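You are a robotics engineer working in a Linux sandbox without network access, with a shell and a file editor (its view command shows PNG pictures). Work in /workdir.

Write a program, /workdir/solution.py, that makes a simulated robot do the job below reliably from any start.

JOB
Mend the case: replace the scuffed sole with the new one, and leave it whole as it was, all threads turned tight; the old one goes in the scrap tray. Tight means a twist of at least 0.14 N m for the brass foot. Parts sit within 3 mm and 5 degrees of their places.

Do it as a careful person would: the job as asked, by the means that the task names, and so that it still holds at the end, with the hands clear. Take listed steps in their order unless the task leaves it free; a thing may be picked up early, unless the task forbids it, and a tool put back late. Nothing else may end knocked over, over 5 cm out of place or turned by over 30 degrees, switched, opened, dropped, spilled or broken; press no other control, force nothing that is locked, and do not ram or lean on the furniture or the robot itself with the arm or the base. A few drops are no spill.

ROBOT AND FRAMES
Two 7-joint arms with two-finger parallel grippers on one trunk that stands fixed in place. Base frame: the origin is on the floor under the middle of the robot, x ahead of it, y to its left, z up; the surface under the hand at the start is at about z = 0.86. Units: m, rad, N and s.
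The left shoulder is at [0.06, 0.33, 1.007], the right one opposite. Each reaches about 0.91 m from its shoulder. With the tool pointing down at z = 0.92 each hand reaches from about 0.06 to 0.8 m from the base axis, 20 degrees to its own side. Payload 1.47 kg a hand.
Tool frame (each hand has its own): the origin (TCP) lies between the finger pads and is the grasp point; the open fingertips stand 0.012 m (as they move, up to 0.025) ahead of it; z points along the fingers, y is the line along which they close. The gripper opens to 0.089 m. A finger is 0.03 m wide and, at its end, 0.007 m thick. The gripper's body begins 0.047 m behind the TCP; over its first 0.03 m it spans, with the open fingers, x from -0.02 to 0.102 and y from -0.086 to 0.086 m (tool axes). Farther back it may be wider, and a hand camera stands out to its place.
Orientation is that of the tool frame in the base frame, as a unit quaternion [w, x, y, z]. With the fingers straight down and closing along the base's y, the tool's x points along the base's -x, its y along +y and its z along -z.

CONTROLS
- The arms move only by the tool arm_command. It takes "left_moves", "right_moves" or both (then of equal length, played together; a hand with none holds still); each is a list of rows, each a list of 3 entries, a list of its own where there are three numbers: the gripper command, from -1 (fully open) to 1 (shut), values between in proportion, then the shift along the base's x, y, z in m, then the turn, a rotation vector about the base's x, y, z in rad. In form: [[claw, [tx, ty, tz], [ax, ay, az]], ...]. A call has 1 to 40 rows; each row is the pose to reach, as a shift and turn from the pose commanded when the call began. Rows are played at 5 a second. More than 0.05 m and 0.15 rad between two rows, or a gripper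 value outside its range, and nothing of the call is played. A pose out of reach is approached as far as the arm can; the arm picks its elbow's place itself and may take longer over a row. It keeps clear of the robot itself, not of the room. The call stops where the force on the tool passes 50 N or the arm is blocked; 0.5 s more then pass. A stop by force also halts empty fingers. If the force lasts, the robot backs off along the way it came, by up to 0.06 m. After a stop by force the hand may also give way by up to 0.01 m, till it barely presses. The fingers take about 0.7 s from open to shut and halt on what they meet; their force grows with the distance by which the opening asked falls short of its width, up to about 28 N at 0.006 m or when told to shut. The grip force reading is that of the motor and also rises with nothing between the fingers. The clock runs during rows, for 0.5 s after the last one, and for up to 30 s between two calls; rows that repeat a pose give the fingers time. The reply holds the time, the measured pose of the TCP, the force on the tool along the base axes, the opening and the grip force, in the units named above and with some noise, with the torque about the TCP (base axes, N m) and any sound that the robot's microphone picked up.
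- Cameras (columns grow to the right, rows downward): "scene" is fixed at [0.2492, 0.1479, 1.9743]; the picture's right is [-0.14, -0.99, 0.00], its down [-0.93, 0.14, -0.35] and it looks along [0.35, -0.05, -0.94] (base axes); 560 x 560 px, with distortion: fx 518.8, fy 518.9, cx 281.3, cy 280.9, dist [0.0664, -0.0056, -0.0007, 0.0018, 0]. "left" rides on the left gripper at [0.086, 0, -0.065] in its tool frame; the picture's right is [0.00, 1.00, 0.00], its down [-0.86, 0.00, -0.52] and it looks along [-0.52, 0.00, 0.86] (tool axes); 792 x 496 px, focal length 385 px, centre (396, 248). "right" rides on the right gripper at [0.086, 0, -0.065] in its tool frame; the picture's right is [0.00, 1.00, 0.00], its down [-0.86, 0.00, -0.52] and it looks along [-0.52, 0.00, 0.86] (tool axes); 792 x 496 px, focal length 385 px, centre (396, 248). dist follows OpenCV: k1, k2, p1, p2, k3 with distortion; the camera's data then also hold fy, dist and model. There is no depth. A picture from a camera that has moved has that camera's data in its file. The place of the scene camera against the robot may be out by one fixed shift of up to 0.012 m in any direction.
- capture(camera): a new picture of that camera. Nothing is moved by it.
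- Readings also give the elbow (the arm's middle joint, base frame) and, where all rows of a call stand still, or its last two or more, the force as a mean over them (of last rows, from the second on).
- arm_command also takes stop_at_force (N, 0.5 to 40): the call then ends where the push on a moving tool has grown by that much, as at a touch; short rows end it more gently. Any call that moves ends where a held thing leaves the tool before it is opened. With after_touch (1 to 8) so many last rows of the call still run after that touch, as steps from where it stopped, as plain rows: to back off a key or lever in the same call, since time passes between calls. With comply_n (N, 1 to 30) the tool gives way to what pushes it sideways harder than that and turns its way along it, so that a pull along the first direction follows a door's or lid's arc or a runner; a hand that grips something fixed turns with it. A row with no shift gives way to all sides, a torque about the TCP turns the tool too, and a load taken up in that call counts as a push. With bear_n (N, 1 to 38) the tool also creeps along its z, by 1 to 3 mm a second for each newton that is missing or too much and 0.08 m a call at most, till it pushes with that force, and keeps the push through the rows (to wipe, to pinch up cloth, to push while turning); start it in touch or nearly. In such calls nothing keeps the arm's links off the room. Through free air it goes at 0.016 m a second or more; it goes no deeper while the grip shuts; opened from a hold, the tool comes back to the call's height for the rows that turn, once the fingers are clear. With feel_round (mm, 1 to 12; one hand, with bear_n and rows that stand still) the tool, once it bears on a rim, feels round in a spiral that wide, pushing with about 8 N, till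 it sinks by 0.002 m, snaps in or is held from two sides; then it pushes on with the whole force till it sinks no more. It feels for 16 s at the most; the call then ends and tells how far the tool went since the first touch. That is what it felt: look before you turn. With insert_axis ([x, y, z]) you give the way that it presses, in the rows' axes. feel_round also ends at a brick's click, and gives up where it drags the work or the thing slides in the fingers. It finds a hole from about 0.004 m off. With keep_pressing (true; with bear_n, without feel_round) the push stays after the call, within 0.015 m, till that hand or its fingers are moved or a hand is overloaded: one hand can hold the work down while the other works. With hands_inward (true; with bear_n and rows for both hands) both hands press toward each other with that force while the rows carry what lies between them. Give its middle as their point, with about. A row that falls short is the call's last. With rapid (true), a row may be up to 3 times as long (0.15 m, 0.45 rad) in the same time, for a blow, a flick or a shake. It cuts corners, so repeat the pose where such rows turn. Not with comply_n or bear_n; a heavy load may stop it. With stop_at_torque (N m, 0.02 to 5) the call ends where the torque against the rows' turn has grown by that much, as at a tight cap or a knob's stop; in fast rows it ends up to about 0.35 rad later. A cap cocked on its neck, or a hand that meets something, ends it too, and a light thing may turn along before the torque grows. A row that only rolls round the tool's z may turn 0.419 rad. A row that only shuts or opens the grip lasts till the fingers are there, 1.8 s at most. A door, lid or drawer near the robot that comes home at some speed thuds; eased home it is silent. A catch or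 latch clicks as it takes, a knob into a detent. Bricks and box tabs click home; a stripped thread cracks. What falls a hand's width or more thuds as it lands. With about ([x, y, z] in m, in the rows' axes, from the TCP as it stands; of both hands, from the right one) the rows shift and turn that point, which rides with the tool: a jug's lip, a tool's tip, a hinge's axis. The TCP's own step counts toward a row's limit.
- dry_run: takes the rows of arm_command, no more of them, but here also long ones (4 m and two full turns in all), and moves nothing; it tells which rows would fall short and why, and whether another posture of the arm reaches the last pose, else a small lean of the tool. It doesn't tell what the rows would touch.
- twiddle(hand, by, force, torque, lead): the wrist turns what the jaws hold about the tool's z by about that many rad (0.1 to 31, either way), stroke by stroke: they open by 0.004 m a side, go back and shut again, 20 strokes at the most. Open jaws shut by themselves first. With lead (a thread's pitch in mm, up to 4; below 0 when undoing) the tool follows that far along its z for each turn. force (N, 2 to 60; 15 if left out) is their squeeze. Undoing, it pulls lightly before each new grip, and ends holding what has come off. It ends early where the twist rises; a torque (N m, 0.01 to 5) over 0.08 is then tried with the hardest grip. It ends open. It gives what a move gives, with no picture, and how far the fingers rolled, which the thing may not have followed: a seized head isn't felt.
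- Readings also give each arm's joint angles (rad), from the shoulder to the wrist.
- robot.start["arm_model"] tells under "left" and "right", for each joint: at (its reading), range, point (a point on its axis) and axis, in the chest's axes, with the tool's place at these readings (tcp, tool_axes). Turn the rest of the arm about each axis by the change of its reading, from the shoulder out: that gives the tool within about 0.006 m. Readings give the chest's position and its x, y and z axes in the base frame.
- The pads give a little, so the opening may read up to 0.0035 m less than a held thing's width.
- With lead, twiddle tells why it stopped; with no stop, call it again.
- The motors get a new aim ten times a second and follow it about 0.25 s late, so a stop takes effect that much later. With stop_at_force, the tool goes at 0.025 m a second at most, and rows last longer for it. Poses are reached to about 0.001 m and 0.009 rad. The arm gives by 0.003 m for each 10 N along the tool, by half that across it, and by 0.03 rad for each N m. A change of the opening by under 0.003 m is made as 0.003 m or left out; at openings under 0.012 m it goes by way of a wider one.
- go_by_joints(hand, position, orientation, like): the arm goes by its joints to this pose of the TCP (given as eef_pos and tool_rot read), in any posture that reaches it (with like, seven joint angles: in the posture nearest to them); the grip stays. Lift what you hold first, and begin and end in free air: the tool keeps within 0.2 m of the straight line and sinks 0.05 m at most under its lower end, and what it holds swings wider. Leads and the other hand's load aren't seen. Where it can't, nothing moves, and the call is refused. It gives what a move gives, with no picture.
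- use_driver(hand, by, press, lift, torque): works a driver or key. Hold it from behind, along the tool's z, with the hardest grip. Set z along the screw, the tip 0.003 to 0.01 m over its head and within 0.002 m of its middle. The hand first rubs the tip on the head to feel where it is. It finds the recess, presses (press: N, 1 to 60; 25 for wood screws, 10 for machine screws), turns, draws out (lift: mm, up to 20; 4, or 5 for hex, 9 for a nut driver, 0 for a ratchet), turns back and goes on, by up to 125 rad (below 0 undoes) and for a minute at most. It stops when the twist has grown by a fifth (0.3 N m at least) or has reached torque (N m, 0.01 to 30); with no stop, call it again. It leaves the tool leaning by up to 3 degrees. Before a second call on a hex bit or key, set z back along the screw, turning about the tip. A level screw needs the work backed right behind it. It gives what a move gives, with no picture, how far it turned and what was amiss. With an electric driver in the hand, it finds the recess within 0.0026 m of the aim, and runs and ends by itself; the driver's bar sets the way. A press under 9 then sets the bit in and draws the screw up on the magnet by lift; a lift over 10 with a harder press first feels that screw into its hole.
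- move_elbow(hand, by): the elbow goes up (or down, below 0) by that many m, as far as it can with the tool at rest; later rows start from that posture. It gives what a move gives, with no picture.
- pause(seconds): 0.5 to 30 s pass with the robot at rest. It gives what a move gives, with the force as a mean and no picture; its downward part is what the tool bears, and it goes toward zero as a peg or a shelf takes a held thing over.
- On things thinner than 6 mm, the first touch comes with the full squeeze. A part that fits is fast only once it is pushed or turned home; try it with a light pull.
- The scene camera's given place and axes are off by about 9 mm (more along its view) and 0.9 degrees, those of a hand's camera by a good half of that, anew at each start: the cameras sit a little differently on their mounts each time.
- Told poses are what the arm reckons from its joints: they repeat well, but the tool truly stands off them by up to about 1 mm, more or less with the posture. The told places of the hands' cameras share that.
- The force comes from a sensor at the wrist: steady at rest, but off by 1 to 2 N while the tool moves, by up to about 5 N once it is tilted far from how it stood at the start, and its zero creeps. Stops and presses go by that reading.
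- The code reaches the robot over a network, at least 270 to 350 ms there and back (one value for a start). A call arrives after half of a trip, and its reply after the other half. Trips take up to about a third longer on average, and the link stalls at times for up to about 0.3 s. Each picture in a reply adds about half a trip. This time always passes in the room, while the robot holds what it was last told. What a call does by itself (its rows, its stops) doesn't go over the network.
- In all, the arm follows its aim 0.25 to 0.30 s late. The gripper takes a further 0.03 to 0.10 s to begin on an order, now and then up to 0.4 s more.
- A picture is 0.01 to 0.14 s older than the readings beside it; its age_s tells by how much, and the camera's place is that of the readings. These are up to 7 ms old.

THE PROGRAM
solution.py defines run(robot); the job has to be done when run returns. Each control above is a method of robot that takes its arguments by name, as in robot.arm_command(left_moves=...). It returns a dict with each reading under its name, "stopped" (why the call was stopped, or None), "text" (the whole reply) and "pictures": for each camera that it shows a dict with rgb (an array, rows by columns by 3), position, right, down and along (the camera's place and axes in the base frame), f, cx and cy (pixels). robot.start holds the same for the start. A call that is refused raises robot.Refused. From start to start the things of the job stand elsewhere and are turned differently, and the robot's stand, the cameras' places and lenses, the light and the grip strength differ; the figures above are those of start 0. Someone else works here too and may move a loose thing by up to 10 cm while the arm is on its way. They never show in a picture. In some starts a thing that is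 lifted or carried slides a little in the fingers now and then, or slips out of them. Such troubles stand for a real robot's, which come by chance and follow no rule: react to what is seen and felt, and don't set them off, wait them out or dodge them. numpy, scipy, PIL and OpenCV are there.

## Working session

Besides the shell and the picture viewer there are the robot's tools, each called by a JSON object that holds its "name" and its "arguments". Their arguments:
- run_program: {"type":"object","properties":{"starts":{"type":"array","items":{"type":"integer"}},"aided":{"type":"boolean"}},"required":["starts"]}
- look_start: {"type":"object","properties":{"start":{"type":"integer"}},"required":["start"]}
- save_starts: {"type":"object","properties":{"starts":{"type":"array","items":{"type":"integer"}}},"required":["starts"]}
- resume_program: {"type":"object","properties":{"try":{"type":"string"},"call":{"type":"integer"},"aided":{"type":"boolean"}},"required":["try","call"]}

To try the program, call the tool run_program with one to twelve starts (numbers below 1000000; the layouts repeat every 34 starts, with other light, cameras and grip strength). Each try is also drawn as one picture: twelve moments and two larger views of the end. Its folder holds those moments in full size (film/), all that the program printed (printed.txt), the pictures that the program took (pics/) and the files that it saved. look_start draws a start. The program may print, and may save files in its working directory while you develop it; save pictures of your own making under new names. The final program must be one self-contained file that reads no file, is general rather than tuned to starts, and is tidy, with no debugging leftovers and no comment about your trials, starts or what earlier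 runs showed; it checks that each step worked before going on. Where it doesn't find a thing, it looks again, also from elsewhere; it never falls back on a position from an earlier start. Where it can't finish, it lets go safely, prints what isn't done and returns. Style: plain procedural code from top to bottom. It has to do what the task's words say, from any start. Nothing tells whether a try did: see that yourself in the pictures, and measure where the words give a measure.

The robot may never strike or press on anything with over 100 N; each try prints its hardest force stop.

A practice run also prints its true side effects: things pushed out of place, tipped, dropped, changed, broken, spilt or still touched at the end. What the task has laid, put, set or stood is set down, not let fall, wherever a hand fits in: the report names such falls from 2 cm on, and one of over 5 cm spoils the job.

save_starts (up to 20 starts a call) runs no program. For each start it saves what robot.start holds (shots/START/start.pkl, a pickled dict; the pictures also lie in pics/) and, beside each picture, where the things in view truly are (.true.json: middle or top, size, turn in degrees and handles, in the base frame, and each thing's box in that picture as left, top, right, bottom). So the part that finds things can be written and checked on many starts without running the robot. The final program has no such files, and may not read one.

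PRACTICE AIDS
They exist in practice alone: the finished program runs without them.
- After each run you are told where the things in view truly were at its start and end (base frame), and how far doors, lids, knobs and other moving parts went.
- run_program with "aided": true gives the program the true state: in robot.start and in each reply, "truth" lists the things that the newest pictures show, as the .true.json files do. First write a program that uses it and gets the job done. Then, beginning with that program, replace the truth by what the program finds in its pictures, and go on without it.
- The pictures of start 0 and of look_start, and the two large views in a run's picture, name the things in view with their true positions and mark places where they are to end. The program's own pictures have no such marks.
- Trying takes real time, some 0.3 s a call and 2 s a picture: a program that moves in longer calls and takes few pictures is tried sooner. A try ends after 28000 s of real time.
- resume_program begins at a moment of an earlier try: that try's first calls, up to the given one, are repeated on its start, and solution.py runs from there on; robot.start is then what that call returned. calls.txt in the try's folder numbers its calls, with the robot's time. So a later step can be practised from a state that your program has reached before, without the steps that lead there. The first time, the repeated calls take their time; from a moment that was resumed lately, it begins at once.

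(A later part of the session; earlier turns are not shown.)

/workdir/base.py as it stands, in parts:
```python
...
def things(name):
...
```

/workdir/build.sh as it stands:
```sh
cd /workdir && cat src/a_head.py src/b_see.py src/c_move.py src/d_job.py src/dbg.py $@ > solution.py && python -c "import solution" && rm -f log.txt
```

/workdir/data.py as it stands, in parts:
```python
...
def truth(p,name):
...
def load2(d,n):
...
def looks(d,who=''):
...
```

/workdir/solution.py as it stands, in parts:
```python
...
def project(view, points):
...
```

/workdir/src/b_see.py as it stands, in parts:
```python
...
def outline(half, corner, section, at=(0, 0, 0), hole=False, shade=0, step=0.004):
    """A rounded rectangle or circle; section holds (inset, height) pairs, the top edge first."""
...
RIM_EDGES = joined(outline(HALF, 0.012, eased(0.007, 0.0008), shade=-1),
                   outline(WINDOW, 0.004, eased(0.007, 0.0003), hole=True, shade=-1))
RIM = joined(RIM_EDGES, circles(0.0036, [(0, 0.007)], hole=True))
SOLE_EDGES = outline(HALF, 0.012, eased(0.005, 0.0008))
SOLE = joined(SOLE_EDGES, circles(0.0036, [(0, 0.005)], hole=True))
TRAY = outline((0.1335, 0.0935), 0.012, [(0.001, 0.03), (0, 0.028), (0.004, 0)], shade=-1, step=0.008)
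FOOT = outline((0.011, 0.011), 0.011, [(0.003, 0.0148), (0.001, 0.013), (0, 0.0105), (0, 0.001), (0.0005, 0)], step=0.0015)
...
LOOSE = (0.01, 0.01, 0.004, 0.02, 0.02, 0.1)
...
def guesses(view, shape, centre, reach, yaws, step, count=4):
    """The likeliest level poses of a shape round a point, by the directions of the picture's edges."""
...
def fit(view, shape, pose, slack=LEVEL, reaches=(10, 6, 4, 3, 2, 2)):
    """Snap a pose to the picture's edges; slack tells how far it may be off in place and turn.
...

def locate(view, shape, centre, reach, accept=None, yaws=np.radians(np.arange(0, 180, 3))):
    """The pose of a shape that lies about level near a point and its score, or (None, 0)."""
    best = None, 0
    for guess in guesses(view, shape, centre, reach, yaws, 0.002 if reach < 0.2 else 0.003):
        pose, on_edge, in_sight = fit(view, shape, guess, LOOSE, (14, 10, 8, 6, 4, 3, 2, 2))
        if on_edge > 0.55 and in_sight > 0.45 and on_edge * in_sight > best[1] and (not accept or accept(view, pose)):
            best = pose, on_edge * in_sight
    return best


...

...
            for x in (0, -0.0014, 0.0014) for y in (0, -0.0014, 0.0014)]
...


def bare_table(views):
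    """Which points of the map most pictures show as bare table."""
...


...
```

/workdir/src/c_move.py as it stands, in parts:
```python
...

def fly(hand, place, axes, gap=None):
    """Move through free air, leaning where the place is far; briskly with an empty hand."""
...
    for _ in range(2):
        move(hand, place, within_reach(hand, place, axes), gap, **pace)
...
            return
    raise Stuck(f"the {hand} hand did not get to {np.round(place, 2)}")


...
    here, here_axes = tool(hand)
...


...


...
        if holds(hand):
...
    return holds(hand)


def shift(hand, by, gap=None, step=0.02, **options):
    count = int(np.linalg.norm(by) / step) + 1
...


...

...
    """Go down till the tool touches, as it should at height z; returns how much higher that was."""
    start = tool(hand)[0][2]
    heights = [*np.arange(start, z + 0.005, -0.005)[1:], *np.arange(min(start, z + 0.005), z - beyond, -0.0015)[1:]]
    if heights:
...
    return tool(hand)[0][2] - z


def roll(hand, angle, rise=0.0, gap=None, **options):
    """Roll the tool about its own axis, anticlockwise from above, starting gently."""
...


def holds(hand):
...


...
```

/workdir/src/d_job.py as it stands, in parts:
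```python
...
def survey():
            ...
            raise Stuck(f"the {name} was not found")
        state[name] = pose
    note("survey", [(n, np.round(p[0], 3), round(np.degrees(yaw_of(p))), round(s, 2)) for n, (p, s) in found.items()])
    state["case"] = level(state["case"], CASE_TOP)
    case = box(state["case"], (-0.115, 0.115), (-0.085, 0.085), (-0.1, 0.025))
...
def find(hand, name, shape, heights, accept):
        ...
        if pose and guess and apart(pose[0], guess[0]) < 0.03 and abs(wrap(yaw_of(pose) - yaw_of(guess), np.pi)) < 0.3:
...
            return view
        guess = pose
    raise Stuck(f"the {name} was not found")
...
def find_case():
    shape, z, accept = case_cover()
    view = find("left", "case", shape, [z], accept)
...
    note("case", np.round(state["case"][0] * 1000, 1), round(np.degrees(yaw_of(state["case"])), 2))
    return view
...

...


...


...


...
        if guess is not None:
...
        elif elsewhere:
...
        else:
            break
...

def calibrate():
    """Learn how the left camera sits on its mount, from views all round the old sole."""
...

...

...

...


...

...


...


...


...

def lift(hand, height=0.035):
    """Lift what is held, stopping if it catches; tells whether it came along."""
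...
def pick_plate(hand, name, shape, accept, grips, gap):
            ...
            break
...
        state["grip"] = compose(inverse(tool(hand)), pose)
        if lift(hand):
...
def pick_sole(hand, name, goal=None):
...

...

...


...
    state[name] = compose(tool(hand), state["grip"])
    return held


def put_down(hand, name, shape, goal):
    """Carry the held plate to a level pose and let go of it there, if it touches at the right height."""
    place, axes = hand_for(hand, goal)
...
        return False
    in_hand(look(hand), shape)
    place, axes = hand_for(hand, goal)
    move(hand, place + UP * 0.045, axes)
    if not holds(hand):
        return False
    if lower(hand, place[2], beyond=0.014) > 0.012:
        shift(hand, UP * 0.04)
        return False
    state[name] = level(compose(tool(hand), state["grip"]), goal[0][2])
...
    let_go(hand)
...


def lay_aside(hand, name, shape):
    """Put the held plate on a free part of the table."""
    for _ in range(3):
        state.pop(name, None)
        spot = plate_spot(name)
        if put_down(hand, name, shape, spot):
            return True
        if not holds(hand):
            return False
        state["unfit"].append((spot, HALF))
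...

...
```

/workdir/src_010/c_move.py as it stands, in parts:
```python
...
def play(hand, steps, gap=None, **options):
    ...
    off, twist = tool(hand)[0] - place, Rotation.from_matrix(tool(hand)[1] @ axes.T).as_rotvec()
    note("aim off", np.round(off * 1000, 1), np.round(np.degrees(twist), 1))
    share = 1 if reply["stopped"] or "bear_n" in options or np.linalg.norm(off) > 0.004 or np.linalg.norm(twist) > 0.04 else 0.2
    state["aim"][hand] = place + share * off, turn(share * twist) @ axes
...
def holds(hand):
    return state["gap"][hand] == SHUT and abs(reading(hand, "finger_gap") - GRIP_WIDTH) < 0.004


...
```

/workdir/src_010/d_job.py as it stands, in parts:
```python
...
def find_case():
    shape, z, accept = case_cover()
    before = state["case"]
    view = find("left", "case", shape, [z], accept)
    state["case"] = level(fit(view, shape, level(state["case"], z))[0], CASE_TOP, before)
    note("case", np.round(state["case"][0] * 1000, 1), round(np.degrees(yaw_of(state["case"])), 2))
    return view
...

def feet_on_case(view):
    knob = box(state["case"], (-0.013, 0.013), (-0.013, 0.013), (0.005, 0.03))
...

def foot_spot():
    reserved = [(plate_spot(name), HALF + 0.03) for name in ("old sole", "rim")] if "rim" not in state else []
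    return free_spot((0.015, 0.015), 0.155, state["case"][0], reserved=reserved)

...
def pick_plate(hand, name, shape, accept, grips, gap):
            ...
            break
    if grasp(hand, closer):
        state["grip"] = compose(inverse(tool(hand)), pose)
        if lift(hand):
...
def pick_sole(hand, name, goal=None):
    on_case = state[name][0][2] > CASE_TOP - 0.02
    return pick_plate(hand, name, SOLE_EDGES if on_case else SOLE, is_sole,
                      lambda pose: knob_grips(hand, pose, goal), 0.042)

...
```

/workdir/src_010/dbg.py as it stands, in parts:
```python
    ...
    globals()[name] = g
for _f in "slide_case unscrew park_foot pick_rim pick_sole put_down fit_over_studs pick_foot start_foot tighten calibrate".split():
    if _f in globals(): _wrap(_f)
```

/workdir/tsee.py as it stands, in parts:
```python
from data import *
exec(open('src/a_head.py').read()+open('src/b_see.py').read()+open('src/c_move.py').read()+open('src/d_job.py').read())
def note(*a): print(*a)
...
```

View /workdir/pics/a.png

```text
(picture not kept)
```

```bash
cd /workdir && cp -r src src_010 && python - <<'E'
import re
p='src/c_move.py'; s=open(p).read()
a=s.index('def fly('); b=s.index('def shift(')
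s=s[:a]+'''def fly(hand, place, axes, gap=None):
    """Move through free air, leaning where the place is far; briskly with an empty hand."""
    loaded = holds(hand)
    pace = {} if loaded else {"step": 0.08, "turn_step": 0.33, "rapid": True}
    for _ in range(2):
        move(hand, place, within_reach(hand, place, axes), gap, **pace)
        if np.linalg.norm(tool(hand)[0] - place) < 0.01 or holds(hand) != loaded:
            return
    raise Stuck(f"the {hand} hand did not get to {np.round(place, 2)}")


def route(hand, place, axes):
    """The poses by which a hand gets to a place over the top of everything on the table."""
    here, here_axes = tool(hand)
    rise = [(at_height(here, TRAVEL), here_axes)] if here[2] < TRAVEL - 0.015 else []
    return rise + [(at_height(place, TRAVEL), axes)] * bool(place[2] < TRAVEL) + [(place, axes)]


def travel(hand, place, axes, gap):
    for pose in route(hand, place, axes):
        fly(hand, *pose, gap)


def carry(hand, place, axes):
    """Travel with a load; stops where it is lost, and tells whether it is still held."""
    for pose in route(hand, place, axes):
        if holds(hand):
            fly(hand, *pose)
    return holds(hand)


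'''+s[b:]
a=s.index('def lower('); b=s.index('def roll(')
s=s[:a]+'''def lower(hand, z, force=4.0, beyond=0.008, way=-UP):
    """Go down till the tool touches, as it should at height z; returns how much higher that was."""
    start = tool(hand)[0][2]
    heights = [*np.arange(start, z + 0.005, -0.005)[1:], *np.arange(min(start, z + 0.005), z - beyond, -0.0015)[1:]]
    if heights:
        reply = play(hand, [(way / way[2] * (height - start), (0, 0, 0)) for height in heights[:40]], stop_at_force=force)
        if len(heights) > 40 and not reply["stopped"]:
            return lower(hand, z, force, beyond, way)
    return tool(hand)[0][2] - z


'''+s[b:]
s=s.replace('''    return state["gap"][hand] == SHUT and abs(reading(hand, "finger_gap") - GRIP_WIDTH) < 0.004
''','''    return state["gap"][hand] == SHUT and 0.011 < reading(hand, "finger_gap") < 0.03
''')
s=s.replace('''    note("aim off", np.round(off * 1000, 1), np.round(np.degrees(twist), 1))
''','')
open(p,'w').write(s)

p='src/b_see.py'; s=open(p).read()
s=s.replace('''def locate(view, shape, centre, reach, accept=None, yaws=np.radians(np.arange(0, 180, 3))):
    """The pose of a shape that lies about level near a point and its score, or (None, 0)."""
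    best = None, 0
    for guess in guesses(view, shape, centre, reach, yaws, 0.002 if reach < 0.2 else 0.003):
        pose, on_edge, in_sight = fit(view, shape, guess, LOOSE, (14, 10, 8, 6, 4, 3, 2, 2))
        if on_edge > 0.55 and in_sight > 0.45 and on_edge * in_sight > best[1] and (not accept or accept(view, pose)):
            best = pose, on_edge * in_sight
    return best
''','''def locate(view, shape, centre, reach, accept=None, yaws=np.radians(np.arange(0, 180, 3))):
    """The pose of a shape that lies about level near a point and its score, or (None, 0)."""
    best = None, 0
    for guess in guesses(view, shape, centre, reach, yaws, 0.002 if reach < 0.2 else 0.003):
        pose, on_edge, in_sight = fit(view, shape, guess, LOOSE, (14, 10, 8, 6, 4, 3, 2, 2))
        if on_edge > 0.55 and in_sight > 0.45 and on_edge * in_sight > best[1] and (not accept or accept(view, pose)):
            best = pose, on_edge * in_sight
    return best
''')
s=s.replace('''def bare_table(views):''','''def bore_shows(view, place):
    """Whether the foot that stands at this place has its threaded hole on top."""
    bore = outline((0.003, 0.003), 0.003, [(0, 0.016)], hole=True, shade=1, step=0.0008)
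    fits = [fit(view, bore, (place + [x, y, 0], np.eye(3)), (0.001, 0.001, 1e-5, 1e-4, 1e-4, 1e-4), (5, 4, 3, 2, 2))
            for x in (0, -0.0014, 0.0014) for y in (0, -0.0014, 0.0014)]
    note("bore", round(max(on_edge for _, on_edge, _ in fits), 2))
    return max(on_edge for _, on_edge, _ in fits) > 0.85


def bare_table(views):''')
open(p,'w').write(s)

p='src/d_job.py'; s=open(p).read()
# ---- find keeps the way round
s=s.replace('''            state[name] = pose
            return view
        guess = pose''','''            state[name] = pose[0], pose[1] @ about_z(np.pi * (pose[1][:, 0] @ last[1][:, 0] < 0))
            return view
        guess = pose''')
s=s.replace('''    before = state["case"]
    view = find("left", "case", shape, [z], accept)
    state["case"] = level(fit(view, shape, level(state["case"], z))[0], CASE_TOP, before)
''','''    view = find("left", "case", shape, [z], accept)
    state["case"] = level(fit(view, shape, level(state["case"], z))[0], CASE_TOP)
''')
a=s.index('def feet_on_case('); b=s.index('def calibrate(')
s=s[:a]+'''def over_case(place):
    return place[2] > CASE_TOP - 0.02


def knobs():
    """The tops of the soles' knobs."""
    soles = [state[name] for name in ("new sole", "old sole") if name in state]
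    return [place + 0.026 * axes[:, 2] for place, axes in soles + [state["case"]]]


def loose_feet(view):
    """Where this picture shows feet that are not accounted for, on the case or round it."""
    post = ((-0.012, 0.012), (-0.012, 0.012), (-0.021, 0.001))
    known = knobs() + [foot + UP * 0.018 for foot in state["feet"] + state["no foot"]]
    known += [stud(number, RIM_TOP + 0.018) for number in state["capped"]]
    view = hiding(view, [box((top, np.eye(3)), *post) for top in known])
    high = brass_spots(view, state["wood"], at_height(state["case"][0], RIM_TOP + 0.005), HALF + 0.008, yaw_of(state["case"]))
    view = hiding(view, [box(state["case"], (-0.114, 0.114), (-0.072, 0.072), (-0.1, 0.012))])
    low = brass_spots(view, state["wood"], at_height(view["tool"][0], TABLE + 0.01), (0.28, 0.28))
    return ([at_height(spot, SOLE_TOP) for spot in high]
            + [at_height(spot, TABLE) for spot in low if 0.12 < apart(spot, SHOULDER["left"]) < 0.8])


def find_foot():
    """Find the first of the loose feet from straight above, where it was last seen or else further round."""
    last = guess = state["feet"].pop(0)
    centre, yaw = state["case"][0], yaw_of(state["case"])
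    round_case = [(centre + 0.12 * about_z(yaw + a)[:, 0], yaw + a) for a in np.arange(4) * np.pi / 2]
    wider = [(np.array([x, y, 0]), 0) for x in (0.38, 0.6) for y in (-0.1, 0.2, 0.5)]
    elsewhere = [spot for spots in (round_case, wider) for spot in sorted(spots, key=lambda spot: apart(spot[0], last))]
    for _ in range(20):
        if guess is not None:
            cramped = distance_to(state["case"], CASE_HALF, guess) < 0.1 and not over_case(guess)
            place, facing = guess, heading(guess - centre) if cramped else outward("left", guess)
        elif elsewhere:
            place, facing = elsewhere.pop(0)
        else:
            break
        travel("left", at_height(place, TRAVEL + 0.05 * (guess is None)), tool_axes(facing), 0.06)
        spot = min(loose_feet(look("left")), key=lambda other: apart(other, place), default=None)
        note("foot seen", None if spot is None else np.round(spot * 1000, 1))
        if spot is not None and guess is not None and apart(spot, guess) < 0.03:
            return spot
        guess = spot
    raise Stuck("a foot was not found")


'''+s[b:]

# ---- clearance
a=s.index('def handiest('); b=s.index('def lift(')
s=s[:a]+'''ORIGIN = np.zeros(3), np.eye(3)
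BODY = np.r_[patch(ORIGIN, np.linspace(-0.02, 0.105, 9), np.linspace(-0.086, 0.086, 11), -0.047),
             box(ORIGIN, np.linspace(-0.042, 0.12, 9), np.linspace(-0.07, 0.07, 8), (-0.08, -0.11, -0.15, -0.2))]
FINGERS = np.r_[box(ORIGIN, (-0.015, 0, 0.015), (-0.029, -0.02, 0.02, 0.029), (0.022, 0.01)),
                box(ORIGIN, (-0.015, 0, 0.015), (-0.04, -0.02, 0.02, 0.04), (0, -0.02))]
FACINGS = np.arange(16) * np.pi / 8


def obstacles():
    """Upright boxes that stand in a hand's way: pose, half sizes and top."""
    def frame(pose, outer, inner, top):
        middle, width = (outer + inner) / 2, (outer - inner) / 2
        return [((pose[0] + pose[1][:, k] * middle[k] * side, pose[1]), np.where(np.arange(2) == k, width, outer), top)
                for k in (0, 1) for side in (-1, 1)]

    posts = [(top, 0.011) for top in knobs() + [foot + UP * 0.016 for foot in state["feet"]]]
    posts += [(stud(n, RIM_TOP + 0.016), 0.011) if n in state["capped"] else (stud(n, STUD_TOP), 0.003) for n in range(4)]
    return ([(state["case"], CASE_HALF + 0.002, CASE_TOP - 0.005)] + frame(state["case"], HALF, WINDOW, RIM_TOP)
            + frame(state["tray"], TRAY_HALF, TRAY_HALF - 0.006, TABLE + 0.03)
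            + [((top, np.eye(3)), half, top[2]) for top, half in posts])


def room(pose, points):
    """How near these points of a hand come to anything in the way; below 0 they are inside it."""
    points = pose[0] + points @ pose[1].T
    return min(np.c_[abs((points - at[0]) @ level(at, 0)[1])[:, :2] - half, points[:, 2] - top].max(1).min()
               for at, half, top in obstacles())


def awkwardness(hand, pose, fingers=False):
    """How badly a pose suits the arm, and how near it brings the hand to other things."""
    twist = abs(wrap(facing_and_lean(pose[1])[0] - outward(hand, pose[0])))
    reach = apart(pose[0], SHOULDER[hand])
    wrist = np.linalg.norm(pose[0] - WRIST_BACK * pose[1][:, 2] - SHOULDER[hand])
    return (100 * max(0.025 - room(pose, BODY), 0) + (300 * max(0.01 - room(pose, FINGERS), 0) if fingers else 0)
            + 0.3 * twist + 5 * max(twist - 2.4, 0) + 3 * reach + 20 * max(0.2 - reach, 0)
            + 20 * max(0.3 - wrist, 0) + 60 * max(wrist - WRIST_REACH, 0))


def handiest(hand, poses, fingers=False):
    return min(poses, key=lambda pose: awkwardness(hand, pose, fingers))


# ---------------------------------------------------------------- picking up and putting down

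def backed_off(pose, by):
    return pose[0] - by * pose[1][:, 2], pose[1]


def grasp(hand, pose, ease=0.002):
    """From just behind a pose, go along the fingers till their tips touch, ease off and shut."""
    ahead = pose[1][:, 2]
    move(hand, *backed_off(pose, min(tool(hand)[0][2] - pose[0][2], 0.035) / -ahead[2]), step=0.01)
    if lower(hand, pose[0][2] - 0.003, way=ahead) > 0.017:
        shift(hand, -0.03 * ahead)
        return False
    shift(hand, UP * ease)
    set_gap(hand, SHUT)
    return holds(hand)


def let_go(hand):
    set_gap(hand, 0.036)
    shift(hand, -0.04 * tool(hand)[1][:, 2])


'''+s[b:]
s=s.replace('''    if grasp(hand, closer):
        state["grip"]''','''    if grasp(hand, closer) and abs(reading(hand, "finger_gap") - GRIP_WIDTH) < 0.004:
        state["grip"]''')
s=s.replace('''    on_case = state[name][0][2] > CASE_TOP - 0.02
    return pick_plate(hand, name, SOLE_EDGES if on_case else SOLE, is_sole,
                      lambda pose: knob_grips(hand, pose, goal), 0.042)''','''    shape = SOLE_EDGES if over_case(state[name][0]) else SOLE
    return pick_plate(hand, name, shape, is_sole, lambda pose: knob_grips(hand, pose, goal), 0.042)''')

a=s.index('def hand_for('); 
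s=s[:a]+'''def hand_for(hand, pose, ways=(0, np.pi)):
    """The hand's pose that brings the held plate to this one, in the handiest of these ways round."""
    return handiest(hand, [compose((pose[0], pose[1] @ about_z(way)), inverse(state["grip"])) for way in ways])


def carry_plate(hand, name, place, axes):
    """Carry the held plate, and keep track of where it is if it slips."""
    held = carry(hand, place, axes)
    state[name] = compose(tool(hand), state["grip"])
    return held


def put_down(hand, name, shape, goal):
    """Carry the held plate to a level pose and let go of it there, if it touches at the right height."""
    place, axes = hand_for(hand, goal)
    if not carry_plate(hand, name, place + UP * 0.06, axes):
        return False
    in_hand(look(hand), shape)
    place, axes = hand_for(hand, goal)
    move(hand, place + UP * 0.045, axes)
    if not holds(hand):
        return False
    if lower(hand, place[2], beyond=0.014) > 0.012:
        shift(hand, UP * 0.04)
        return False
    state[name] = level(compose(tool(hand), state["grip"]), goal[0][2])
    placed = holds(hand)
    let_go(hand)
    return placed


def lay_aside(hand, name, shape):
    """Put the held plate on a free part of the table."""
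    for _ in range(3):
        state.pop(name, None)
        spot = plate_spot(name)
        if put_down(hand, name, shape, spot):
            return True
        if not holds(hand):
            return False
        state["unfit"].append((spot, HALF))
    raise Stuck(f"the {name} could not be put down")


def fit_over_studs(name, shape, pieces, seat, ways):
    """Thread the held plate over the four studs, down to its seat, and let go of it."""
    cover, z, _ = case_cover()
    place, axes = hand_for("left", level(state["case"], STUD_TOP + 0.06), ways)
    if not carry_plate("left", name, place - 0.015 * axes[:, 0], axes):
        return
    view = look("left")
    held = in_hand(view, shape)
    if held is None:
        return
    view = hiding(view, [box(held, *piece) for piece in pieces])
    pose, on_edge, in_sight = fit(view, cover, level(state["case"], z), (0.002, 0.002, 1e-5, 1e-4, 1e-4, 0.02), (6, 4, 3, 2, 2))
    note("case under", np.round((pose[0] - state["case"][0]) * 1000, 2), round(np.degrees(yaw_of(pose) - yaw_of(state["case"])), 2), round(on_edge, 2), round(in_sight, 2))
    if on_edge < 0.45 or apart(pose[0], state["case"][0]) > 0.003:
        return
    for x, y in ((0, 0), (0.8, 0), (-0.8, 0), (0, 0.8), (0, -0.8), (1, 1), (-1, -1), (1, -1), (-1, 1)):
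        goal = compose(level(state["case"], STUD_TOP + 0.003), (np.array([x, y, 0]) / 1000, np.eye(3)))
        place, axes = hand_for("left", goal, ways)
        move("left", place + UP * 0.004, axes, step=0.02)
        if not holds("left") or in_hand(look("left"), shape) is None:
            return
        place, axes = hand_for("left", goal, ways)
        move("left", place, axes)
        short = lower("left", place[2] - (STUD_TOP + 0.003 - seat), force=7, beyond=0.003)
        note("short", short)
        state[name] = compose(tool("left"), state["grip"])
        if short < 0.003:
            return let_go("left")
        shift("left", UP * (place[2] - tool("left")[0][2]), step=0.005)


# ---------------------------------------------------------------- loose feet

FOOT_GRIP = 0.0275
FOOT_LENGTH = 0.016


def foot_grip(place, facing, lean=0.0, ahead=0.0):
    """The pose whose fingertips stand round a foot; lean raises the camera's side, and the foot lies ahead to that side."""
    axes = tool_axes(facing, -lean * about_z(facing)[:, 1])
    return at_height(place - axes @ [ahead, 0, 0.019], place[2] + FOOT_GRIP + 0.006 * np.sin(2 * abs(lean)) - 0.005 * abs(lean)), axes


def set_foot_down(pose):
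    """Lower the held foot from over a pose till it touches, and let go; tells whether it came down there."""
    if holds("left") and lower("left", pose[0][2], beyond=0.016) > 0.012:
        shift("left", UP * 0.04)
        state["unfit"].append(((pose[0], np.eye(3)), np.full(2, 0.03)))
        return False
    placed = holds("left")
    place, axes = tool("left")
    state["feet"].insert(0, at_height(place + 0.019 * axes[:, 2], TABLE))
    let_go("left")
    return placed


def move_foot(half, facing=None):
    """Put the held foot on a free part of the table, with this much room round it."""
    for _ in range(3):
        spot = foot_spot(half)
        axes = tool("left")[1]
        lean = np.arcsin(axes[2, 0])
        place, axes = handiest("left", [foot_grip(spot, a, lean) for a in FACINGS])
        carry("left", place + UP * 0.04, axes)
        placed = set_foot_down((place, axes))
        if not holds("left"):
            return placed
    raise Stuck("a foot could not be put down")


def fetch_foot(place):
    """Bring a foot out of a cramped place to an open one."""
    grips = [foot_grip(place, a, lean, ahead) for a in FACINGS for lean in (0, -0.2, -0.38) for ahead in (0, -0.007)]
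    grips = [(at, within_reach("left", at, axes) if axes[2, 0] > -0.1 else axes) for at, axes in grips]
    grip = handiest("left", grips, fingers=True)
    note("fetch", np.round(np.degrees(facing_and_lean(grip[1])[0])), np.round(grip[1][2, 0], 2), round(room(grip, BODY), 3), round(room(grip, FINGERS), 3))
    travel("left", *backed_off(grip, max(0.04, SOLE_TOP - grip[0][2])), 0.04)
    if grasp("left", grip, ease=0.001):
        shift("left", -0.04 * grip[1][:, 2], step=0.005, stop_at_force=9)
        move_foot(0.05)
    else:
        let_go("left")
        state["feet"].insert(0, place)


def square_up():
    """Grip the foot crosswise again and again, till it is centred and held across its round side.

    Returns its width the other way, which tells whether it stands or lies, or None."""
    widths = [reading("left", "finger_gap")]
    for count in range(6):
        askew = min(abs(widths[-1] - GRIP_WIDTH), abs(widths[-1] - FOOT_LENGTH)) > 0.002
        set_gap("left", 0.038)
        roll("left", (np.pi / 4 if askew else np.pi / 2) * (-1 if wrist_roll("left") > 0 else 1))
        set_gap("left", SHUT)
        widths.append(reading("left", "finger_gap"))
        note("widths", widths)
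        if not holds("left"):
            break
        if count and not askew and abs(widths[-1] - GRIP_WIDTH) < 0.002:
            return widths[-2]
    return None


def tip_foot():
    """Give the held foot a quarter turn, end over end, at an open place of the table."""
    spot = foot_spot(0.05, 0.2)
    facing = min(FACINGS, key=lambda a: sum(awkwardness("left", foot_grip(spot, a, lean)) for lean in (-0.35, 0.96)))
    place, axes = foot_grip(spot, facing + np.pi * (np.cos(yaw_of(tool("left")) - facing) < 0))
    shift("left", UP * 0.03)
    if apart(place, tool("left")[0]) > 0.03:
        carry("left", place + UP * 0.03, axes)
    else:
        move("left", place + UP * 0.03, axes)
    if not set_foot_down((place, axes)):
        return
    grip = foot_grip(state["feet"].pop(0), facing, -0.35, -0.003)
    fly("left", *backed_off(grip, 0.04), 0.045)
    if grasp("left", grip, ease=0.001):
        shift("left", UP * 0.02)
        grip = foot_grip(spot, facing, 0.96)
        move("left", grip[0] + UP * 0.02, grip[1])
    set_foot_down(grip)


def pick_foot():
    """Pick up the first of the loose feet, upright and centred in the fingers, however it lies."""
    for _ in range(12):
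        place = find_foot()
        grips = [foot_grip(place, a) for a in FACINGS]
        if over_case(place) or apart(place, SHOULDER["left"]) > 0.62 or min(room(grip, np.r_[BODY, FINGERS]) for grip in grips) < 0.005:
            fetch_foot(place)
            continue
        grip = handiest("left", grips)
        travel("left", *backed_off(grip, 0.045), 0.044)
        view = look("left")
        spot = min(loose_feet(view), key=lambda other: apart(other, place), default=place)
        (found, _), on_edge, _ = fit(view, FOOT, (spot, np.eye(3)), (0.003, 0.003, 1e-5, 1e-4, 1e-4, 1e-4))
        note("foot", np.round(found * 1000, 1), np.round((found - spot) * 1000, 1), round(on_edge, 2))
        upside_down = bore_shows(view, found)
        width = square_up() if apart(spot, place) < 0.015 and grasp("left", (found + UP * FOOT_GRIP, grip[1])) else None
        if width is None:
            let_go("left")
            state["feet"].insert(0, spot)
        elif upside_down or width < GRIP_WIDTH - 0.003:
            tip_foot()
        elif lift("left", 0.02):
            return
        else:
            set_foot_down(grip)
    raise Stuck("a foot could not be picked up")


def park_foot():
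    """Stand the held foot on the table, last in the row of loose feet; find it again if it slips."""
    for _ in range(6):
        if move_foot(0.02):
            state["feet"].append(state["feet"].pop(0))
            return
        pick_foot()
    raise Stuck("a foot could not be put down")


# ---------------------------------------------------------------- the threads

FOOT_GAP = 0.033
ROLL_LIMIT = 2.75


def stroke(way):
    """Wind back with open fingers, grip the foot, and turn it till the wrist's end or a rise of the twist.

    Returns how far it was turned, and whether the twist stopped it."""
    if abs(way * ROLL_LIMIT + wrist_roll("left")) > 0.3:
        set_gap("left", FOOT_GAP)
        roll("left", -way * ROLL_LIMIT - wrist_roll("left"))
    set_gap("left", SHUT)
    start = yaw_of(tool("left"))
    angle = way * ROLL_LIMIT - wrist_roll("left")
    reply = roll("left", angle, PITCH * angle / (2 * np.pi), stop_at_torque=0.12)
    return (way * (yaw_of(tool("left")) - start) + 0.2) % (2 * np.pi) - 0.2, reply["stopped"]


def twiddle(by, force, torque):
    set_gap("left", FOOT_GAP)
    return call("twiddle", hand="left", by=by, force=force, torque=torque, lead=1000 * PITCH * np.sign(by))


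def case_stayed(view, number):
    """Whether the rim's edges show this stud where it was last seen."""
    pose, on_edge, in_sight = fit(view, RIM_EDGES, level(state["case"], SOLE_TOP), (0.001, 0.001, 1e-5, 1e-4, 1e-4, 0.01), (8, 6, 4, 3, 2))
    note("over stud", np.round((pose[0] + pose[1] @ STUDS[number] - stud(number, 0))[:2] * 1000, 2), round(on_edge, 2), round(in_sight, 2))
    return on_edge > 0.45 and apart(pose[0] + pose[1] @ STUDS[number], stud(number, 0)) < 0.0025


def unscrew(number):
    """Turn a foot off its stud and lift it clear; tells whether it is off, in the hand or not."""
    place = stud(number, RIM_TOP + FOOT_GRIP)
    axes = tool_axes(outward("left", place))
    travel("left", place + UP * 0.03, axes, FOOT_GAP)
    if not case_stayed(look("left"), number):
        return False
    move("left", place + UP * 0.019, axes)
    if lower("left", place[2], beyond=0.001) > 0.005:
        shift("left", UP * 0.03)
        return False
    unloaded = reading("left", "ft_force")[2]
    set_gap("left", SHUT)
    turned, stopped = 0.0, True
    for _ in range(12):
        if not holds("left"):
            return True
        if stopped:
            twiddle(-1.0, 45, 0.35)
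            turned += 0.8
        angle, stopped = stroke(1)
        turned += angle
        note("turned", turned)
        if turned > 21 and not stopped:
            for pulls in range(1, 4):
                shift("left", UP * 0.001)
                if unloaded - reading("left", "ft_force")[2] > 3:
                    break
            else:
                if lift("left", 0.025) or not holds("left"):
                    return True
                break
            shift("left", -UP * 0.001 * pulls)
    let_go("left")
    return False


def start_foot(number):
    """Set the held foot on a stud, down to where its thread begins."""
    hover = stud(number, STUD_TOP + FOOT_GRIP + 0.021)
    sightings = []
    for angle in (-np.pi / 2, np.pi / 2):
        axes = tool_axes(outward("left", hover) + angle)
        if sightings:
            move("left", hover, axes)
        if not (holds("left") if sightings else carry("left", hover, axes)):
            return False
        view = look("left")
        view = hiding(view, [box(view["tool"], (-0.012, 0.012), (-0.012, 0.012), (0.009, 0.028))])
        if not case_stayed(view, number):
            return False
        sightings.append(stud_near(view, stud(number, CASE_TOP)))
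    centre = np.mean([seen for seen in sightings if seen is not None] or [hover], axis=0)
    thread = STUD_TOP - 0.0056 + FOOT_GRIP
    for radius, angle in [(0, 0)] + [(0.001, a * np.pi / 2) for a in (0, 2, 1, 3)] + [(0.002, a * np.pi / 3) for a in range(6)]:
        move("left", at_height(centre, thread + 0.008) + radius * about_z(angle)[:, 0], axes, step=0.01)
        short = lower("left", thread, force=6, beyond=0.003)
        note("short", short, np.round((tool("left")[0] - centre)[:2] * 1000, 2))
        if short < 0.0022 or not holds("left"):
            return holds("left")
        shift("left", UP * 0.004)
    return False


def tighten():
    """Run the foot under the hand down its thread and turn it tight; tells whether that worked."""
    turned = 0.0
    for _ in range(8):
        angle, stopped = stroke(-1)
        turned += angle
        note("turned", turned)
        if not holds("left") or stopped and turned > 12:
            break
    tight = holds("left") and turned > 12 and any("rose to the torque" in str(twiddle(6, 30, 0.2)["stopped"]) for _ in range(3))
    let_go("left")
    return tight


# ---------------------------------------------------------------- the steps of the job

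def slide_case(goal=None):
    """Draw the case over the table by its knob, to a place or else to where it can be worked on."""
    for _ in range(5):
        find_case()
        way = at_height((working_place() if goal is None else goal) - state["case"][0], 0)
        if np.linalg.norm(way) < 0.02:
            return
        place, axes = handiest("left", knob_grips("left", state["case"]))
        travel("left", place + UP * 0.04, axes, 0.045)
        if grasp("left", (place, axes)):
            shift("left", way, step=0.006, stop_at_force=15)
            state["case"] = state["case"][0] + at_height(tool("left")[0] - place, 0), state["case"][1]
        let_go("left")
    raise Stuck("the case did not slide")


def take_foot_off(number):
    for _ in range(5):
        slide_case()
        if unscrew(number):
            state["capped"].discard(number)
            return park_foot()
    raise Stuck("a foot did not come off")


def take_rim_off():
    find_case()
    state["rim"] = level(state["case"], SOLE_TOP)
    for _ in range(6):
        if pick_rim() and lay_aside("left", "rim", RIM):
            state["cover"] = "sole"
            return
        find("left", "rim", RIM_EDGES, [SOLE_TOP, STUD_TOP, TABLE], is_rim)
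    raise Stuck("the rim did not come off")


def take_old_sole_off():
    find_case()
    state["old sole"] = state["case"]
    for _ in range(6):
        if pick_sole("left", "old sole") and lay_aside("left", "old sole", SOLE):
            state["cover"] = "nothing"
            return
        find("left", "old sole", SOLE_EDGES, [CASE_TOP, STUD_TOP, TABLE], is_sole)
    raise Stuck("the old sole did not come off")


def scrap_old_sole():
    rest("left")
    for _ in range(7):
        find("right", "tray", TRAY, [TABLE], is_tray)
        find("right", "old sole", SOLE, [TABLE], is_sole)
        corners = patch(state["old sole"], (-0.099, 0.099), (-0.057, 0.057), 0)
        if distance_to(state["tray"], TRAY_HALF - 0.003, corners).max() == 0:
            rest("right")
            return
        goal = level(state["tray"], TRAY_FLOOR)
        if pick_sole("right", "old sole", goal) and not put_down("right", "old sole", SOLE, goal) and holds("right"):
            lay_aside("right", "old sole", SOLE)
    raise Stuck("the old sole is not in the tray")


def seated(name, seat):
    """Whether a plate was last seen lying flat at its seat, square on the case."""
    corners = patch(state[name], (-0.1, 0.1), (-0.06, 0.06), 0)
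    note("seated", np.round((corners[:, 2] - seat) * 1000, 1), np.round(distance_to(state["case"], np.array([0.1, 0.06]), corners) * 1000, 1))
    return abs(corners[:, 2] - seat).max() < 0.0035 and distance_to(state["case"], np.array([0.1, 0.06]), corners).max() < 0.006


def put_new_sole_on():
    for _ in range(10):
        find("left", "new sole", SOLE_EDGES if over_case(state["new sole"][0]) else SOLE, [BOARD_TOP, CASE_TOP, STUD_TOP], is_sole)
        if seated("new sole", CASE_TOP):
            state["case"], state["cover"] = level(state.pop("new sole"), CASE_TOP, state["case"]), "sole"
            return
        if not over_case(state["new sole"][0]):
            find_case()
        if pick_sole("left", "new sole") and state["grip"][1][2, 2] < -0.97 and abs(state["grip"][1][0, 0]) < 0.3:
            fit_over_studs("new sole", SOLE, [((-0.105, 0.105), (-0.062, 0.062), (0, 0.005))], CASE_TOP, (0, np.pi))
        if holds("left"):
            lay_aside("left", "new sole", SOLE)
    raise Stuck("the new sole did not go on")


def put_rim_on():
    bars = [((-0.105, 0.105), (0.036 * side, 0.062 * side), (0, 0.007)) for side in (-1, 1)]
    bars += [((0.086 * side, 0.105 * side), (-0.062, 0.062), (0, 0.007)) for side in (-1, 1)]
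    for attempt in range(10):
        find("left", "rim", RIM_EDGES if over_case(state["rim"][0]) else RIM, [TABLE, SOLE_TOP, STUD_TOP], is_rim)
        if seated("rim", SOLE_TOP):
            state["case"], state["cover"] = level(state.pop("rim"), CASE_TOP, state["case"]), "rim"
            return
        if not over_case(state["rim"][0]):
            slide_case()
        if pick_rim():
            fit_over_studs("rim", RIM, bars, SOLE_TOP, (0,) if attempt < 3 else (0, np.pi))
        if holds("left"):
            lay_aside("left", "rim", RIM)
    raise Stuck("the rim did not go on")


def screw_foot_on(number):
    for _ in range(6):
        slide_case()
        pick_foot()
        if not start_foot(number):
            shift("left", UP * 0.02)
            park_foot()
        elif tighten():
            state["capped"].add(number)
            return
        else:
            take_foot_off(number)
    raise Stuck("a foot did not go on")


def run(robot):
    state.clear()
    state.update({"robot": robot, "reading": robot.start, "gap": {"left": OPEN, "right": OPEN}, "cover": "rim",
                  "capped": {0, 1, 2, 3}, "feet": [], "no foot": [], "unfit": [],
                  "correction": {"left": np.zeros(6), "right": np.zeros(6)}})
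    state["aim"] = {hand: tool(hand) for hand in SHOULDER}
    try:
        survey()
        find_case()
        home = state["case"][0]
        slide_case()
        calibrate()
        for number in range(4):
            take_foot_off(number)
        take_rim_off()
        take_old_sole_off()
        scrap_old_sole()
        put_new_sole_on()
        put_rim_on()
        for number in range(4):
            screw_foot_on(number)
        slide_case(home)
        print("Done")
    except Stuck as trouble:
        print("Not done:", trouble)
    rest("left")
'''
s=s.replace('''def foot_spot():
    reserved = [(plate_spot(name), HALF + 0.03) for name in ("old sole", "rim")] if "rim" not in state else []
    return free_spot((0.015, 0.015), 0.155, state["case"][0], reserved=reserved)''','''def foot_spot(half, off_case=0.155):
    """Where to put a foot; a parked one stays clear of the places for the plates."""
    parking = half < 0.03 and "old sole" not in state
    reserved = [(plate_spot(name), HALF + 0.03) for name in ("old sole", "rim")] if parking else []
    return free_spot((half, half), off_case, state["case"][0], reserved=reserved)''')
s=s.replace('def move_foot(half, facing=None):','def move_foot(half):')
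open(p,'w').write(s)
E
sed -i 's/"slide_case unscrew park_foot pick_rim pick_sole put_down fit_over_studs pick_foot start_foot tighten calibrate"/"slide_case unscrew park_foot pick_rim pick_sole put_down fit_over_studs pick_foot start_foot tighten calibrate fetch_foot tip_foot"/' src/dbg.py
sh build.sh && python - <<'E'
import os; os.chdir('/workdir')
from tsee import *
for l in (0,-0.2,-0.35,-0.38,0.3,0.6,0.96):
    p,R=foot_grip(np.array([0,0,0.]),0,l)
    tips=p+np.array([[x,0,0.025] for x in(-.015,.015)])@R.T
    print(l,np.round(p*1000,1),np.round(R[:,0],2),np.round(R[:,2],2),'tip z',np.round(tips[:,2]*1000,1),'foot in tool',np.round((np.array([0,0,.011])-p)@R*1000,1))
E
grep -n "short\|foot grip" runs/010_start9/log.txt runs/010_start22/log.txt | head -30; grep -A12 ">> start_foot" runs/010_start9/log.txt | grep -o "p=\[[^]]*\].*F=[^]]*\]" | head -8
```

```text
0 [ 0.   0.  27.5] [1. 0. 0.] [ 0.  0. -1.] tip z [2.5 2.5] foot in tool [ 0.   0.  16.5]
-0.2 [ 3.8  0.  28.8] [ 0.98  0.   -0.2 ] [-0.2   0.   -0.98] tip z [7.3 1.4] foot in tool [-0.2  0.  18.2]
-0.35 [ 6.5  0.  29.6] [ 0.94  0.   -0.34] [-0.34  0.   -0.94] tip z [11.3  1. ] foot in tool [ 0.3  0.  19.7]
-0.38 [ 7.   0.  29.7] [ 0.93  0.   -0.37] [-0.37  0.   -0.93] tip z [12.1  1. ] foot in tool [ 0.4  0.  20. ]
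0.3 [-5.6  0.  29.4] [0.96 0.   0.3 ] [ 0.3   0.   -0.96] tip z [1.1 9.9] foot in tool [-0.1  0.  19.2]
0.6 [-10.7   0.   30.1] [0.83 0.   0.56] [ 0.56  0.   -0.83] tip z [ 1.  17.9] foot in tool [-1.9  0.  21.8]
0.96 [-15.6   0.   28.3] [0.57 0.   0.82] [ 0.82  0.   -0.57] tip z [ 1.7 26.3] foot in tool [-5.3  0.  22.7]
runs/010_start9/log.txt:395:     short 0.00018104293465248666
runs/010_start9/log.txt:433:     short 0.0007288514442509442
runs/010_start9/log.txt:468:     short 0.004000033174356377
runs/010_start9/log.txt:470:     short after feeling -0.0012999668256437058
runs/010_start9/log.txt:514:     short -0.0004999701084131836
runs/010_start9/log.txt:568:     short 0.0040000327839939676
runs/010_start9/log.txt:570:     short after feeling -0.0012999672160061149
runs/010_start9/log.txt:614:     short -0.0006999654167292313
runs/010_start22/log.txt:513:     short -0.00016551230786898685
runs/010_start22/log.txt:548:     short 0.0020377110164933043
runs/010_start22/log.txt:608:     short 0.004400010183230663
runs/010_start22/log.txt:610:     short after feeling -0.0006999898167692198
runs/010_start22/log.txt:653:     short 0.003499995227645325
runs/010_start22/log.txt:655:     short after feeling -0.0011000047723546125
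runs/010_start22/log.txt:699:     short 0.004200002204802766
runs/010_start22/log.txt:701:     short after feeling -0.0006999977951973602
p=[ 306.7  546.3 1050. ] f=-45.18 l=0.67 F=[-0.2, 0.1, -0.6]
p=[ 464.3  182.9 1049.9] f=-19.92 l=0.16 F=[-0.5, -0.2, -0.5]
p=[ 465.   184.7 1027.9] f=-19.92 l=0.16 F=[0.0, -0.3, -0.4]
p=[ 465.1  183.8 1009.3] f=-19.81 l=0.26 F=[-0.3, 0.0, -0.6]
p=[ 465.   183.7 1009.1] f=-19.81 l=0.36 F=[-0.3, 0.1, -0.4]
p=[ 465.4  182.7 1009.3] f=-19.81 l=0.36 F=[-0.4, 0.1, -0.4]
p=[ 464.4  183.4 1009.1] f=-20.28 l=0.26 F=[-0.1, -0.3, -0.3]
p=[ 464.5  183.8 1009.8] f=-19.81 l=0.26 F=[-0.2, -0.2, -0.4]
```

```bash
cd /workdir && python - <<'E'
p='src/d_job.py'; s=open(p).read()
s=s.replace('''    return at_height(place - axes @ [ahead, 0, 0.019], place[2] + FOOT_GRIP + 0.006 * np.sin(2 * abs(lean)) - 0.005 * abs(lean)), axes
''','''    height = FOOT_GRIP + 0.025 * (np.cos(lean) - 1) + 0.015 * abs(np.sin(lean))
    return at_height(place - axes @ [ahead, 0, 0.019], place[2] + height), axes


def missed(place):
    """Let go after a grip that failed; a place where that goes on happening holds no foot."""
    let_go("left")
    state["feet"].insert(0, place)
    state["missed"].append(place)
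    if sum(apart(place, other) < 0.008 for other in state["missed"]) >= 3:
        state["no foot"].append(place)
''')
s=s.replace('''    else:
        let_go("left")
        state["feet"].insert(0, place)
''','''    else:
        missed(place)
''')
s=s.replace('''            let_go("left")
            state["feet"].insert(0, spot)
''','''            missed(spot)
''')
s=s.replace('"no foot": [], ','"missed": [], "no foot": [], ')
s=s.replace('''            shift("left", UP * 0.02)
            park_foot()
''','''            shift("left", UP * 0.02)
            move_foot(0.02)
''')
s=s.replace('''    known = knobs() + [foot + UP * 0.018''','''    known = knobs()[-1:] + [foot + UP * 0.018''')
s=s.replace('''    return ([at_height(spot, SOLE_TOP) for spot in high]
            + [at_height(spot, TABLE) for spot in low if 0.12 < apart(spot, SHOULDER["left"]) < 0.8])
''','''    low = [at_height(spot, TABLE) for spot in low if 0.12 < apart(spot, SHOULDER["left"]) < 0.8]
    return [at_height(spot, SOLE_TOP) for spot in high] + [spot for spot in low if not is_knob(view, spot)]
''')
s=s.replace('''def loose_feet(view):''','''def is_knob(view, spot):
    sole = locate(view, SOLE, at_height(spot, BOARD_TOP), 0.024, is_sole)[0]
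    return sole is not None and apart(sole[0], spot) < 0.019


def loose_feet(view):''')
open(p,'w').write(s)
E
sh build.sh; python -m pyflakes solution.py 2>&1 | head; cat > t7.py <<'E'
from tsee import *
import sys,time
def note(*a): pass
import tsee; tsee.note=note
for d in sys.argv[1:]:
  for n in looks(d):
    p=load2(d,n)
    if p['hand']!='left' or 'calib' in p['who'] or 'in_hand' in p['who'] or p.get('case') is None or not any(w in p['who'] for w in('find<','survey')): continue
    v=V(p); T=[c for c,a in truth(p,'brass foot')]
    state.update(case=p['case'],wood=p['wood'],feet=[],capped=set()); state['no foot']=[]
    t=time.time(); L=loose_feet(v); t=time.time()-t
    hits=[min([apart(s,c) for c in T] or [1]) for s in L]
    insight=[c for c in T if (lambda u:20<u[0]<772 and 20<u[1]<476 and v['clear'][int(u[1]),int(u[0])])(project(v,c)) and max(abs(c-v['tool'][0])[:2])<0.27]
    miss=[np.round(c*1000) for c in insight if min([apart(s,c) for s in L] or [1])>0.012]
    false=[np.round(s*1000) for s,h in zip(L,hits) if h>0.012]
    if miss or false: print(d[-2:],n,p['who'][5:20],'ok',sum(h<.012 for h in hits),'miss',*miss,'false',*false,'%.1fs'%t)
E
python t7.py runs/010_start22 runs/010_start9 runs/010_start32 2>&1 | cut -c1-200 | tail -50
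```

```text
python3.13: No module named pyflakes
22 447 find<find_case ok 0 miss [426.  67. 871.] false 0.0s
22 478 find<find_case ok 1 miss [426.  67. 871.] false 0.0s
22 512 find<find_case ok 2 miss [426.  67. 871.] false 0.0s
22 556 find<find_case ok 3 miss [426.  67. 871.] false 0.0s
```

```bash
cd /workdir && cat > lint.py <<'E'
import ast,sys,builtins,re
src=open(sys.argv[1] if len(sys.argv)>1 else 'solution.py').read(); t=ast.parse(src)
top=set(dir(builtins))
for n in t.body:
    if isinstance(n,(ast.FunctionDef,ast.ClassDef)): top.add(n.name)
    else:
        for m in ast.walk(n):
            if isinstance(m,ast.Name) and isinstance(m.ctx,ast.Store): top.add(m.id)
            if isinstance(m,ast.alias): top.add(m.asname or m.name)
for n in t.body:
    if isinstance(n,ast.FunctionDef):
        loc=set()
        for m in ast.walk(n):
            if isinstance(m,ast.Name) and isinstance(m.ctx,ast.Store): loc.add(m.id)
            if isinstance(m,ast.arg): loc.add(m.arg)
            if isinstance(m,ast.FunctionDef): loc.add(m.name)
            if isinstance(m,ast.alias): loc.add(m.asname or m.name)
            if isinstance(m,ast.ExceptHandler) and m.name: loc.add(m.name)
        used={m.id for m in ast.walk(n) if isinstance(m,ast.Name) and isinstance(m.ctx,ast.Load)}
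        for u in used-loc-top: print('undefined',u,'in',n.name)
        for u in loc-used-{'_',n.name}: print('unused local',u,'in',n.name)
        for u in (loc&top)-set(dir(builtins))-{n.name,'_'}: print('shadows',u,'in',n.name)
for u in top-set(dir(builtins)):
    if len(re.findall(r'\b%s\b'%u,src))<2: print('unused',u)
E
python lint.py
```

```text
shadows stud in circles
shadows tool in make_view
shadows level in edges_near
shadows patch in scuff_correction
shadows shift in scuff_correction
shadows shift in play
shadows room in working_place
unused local t in call
```

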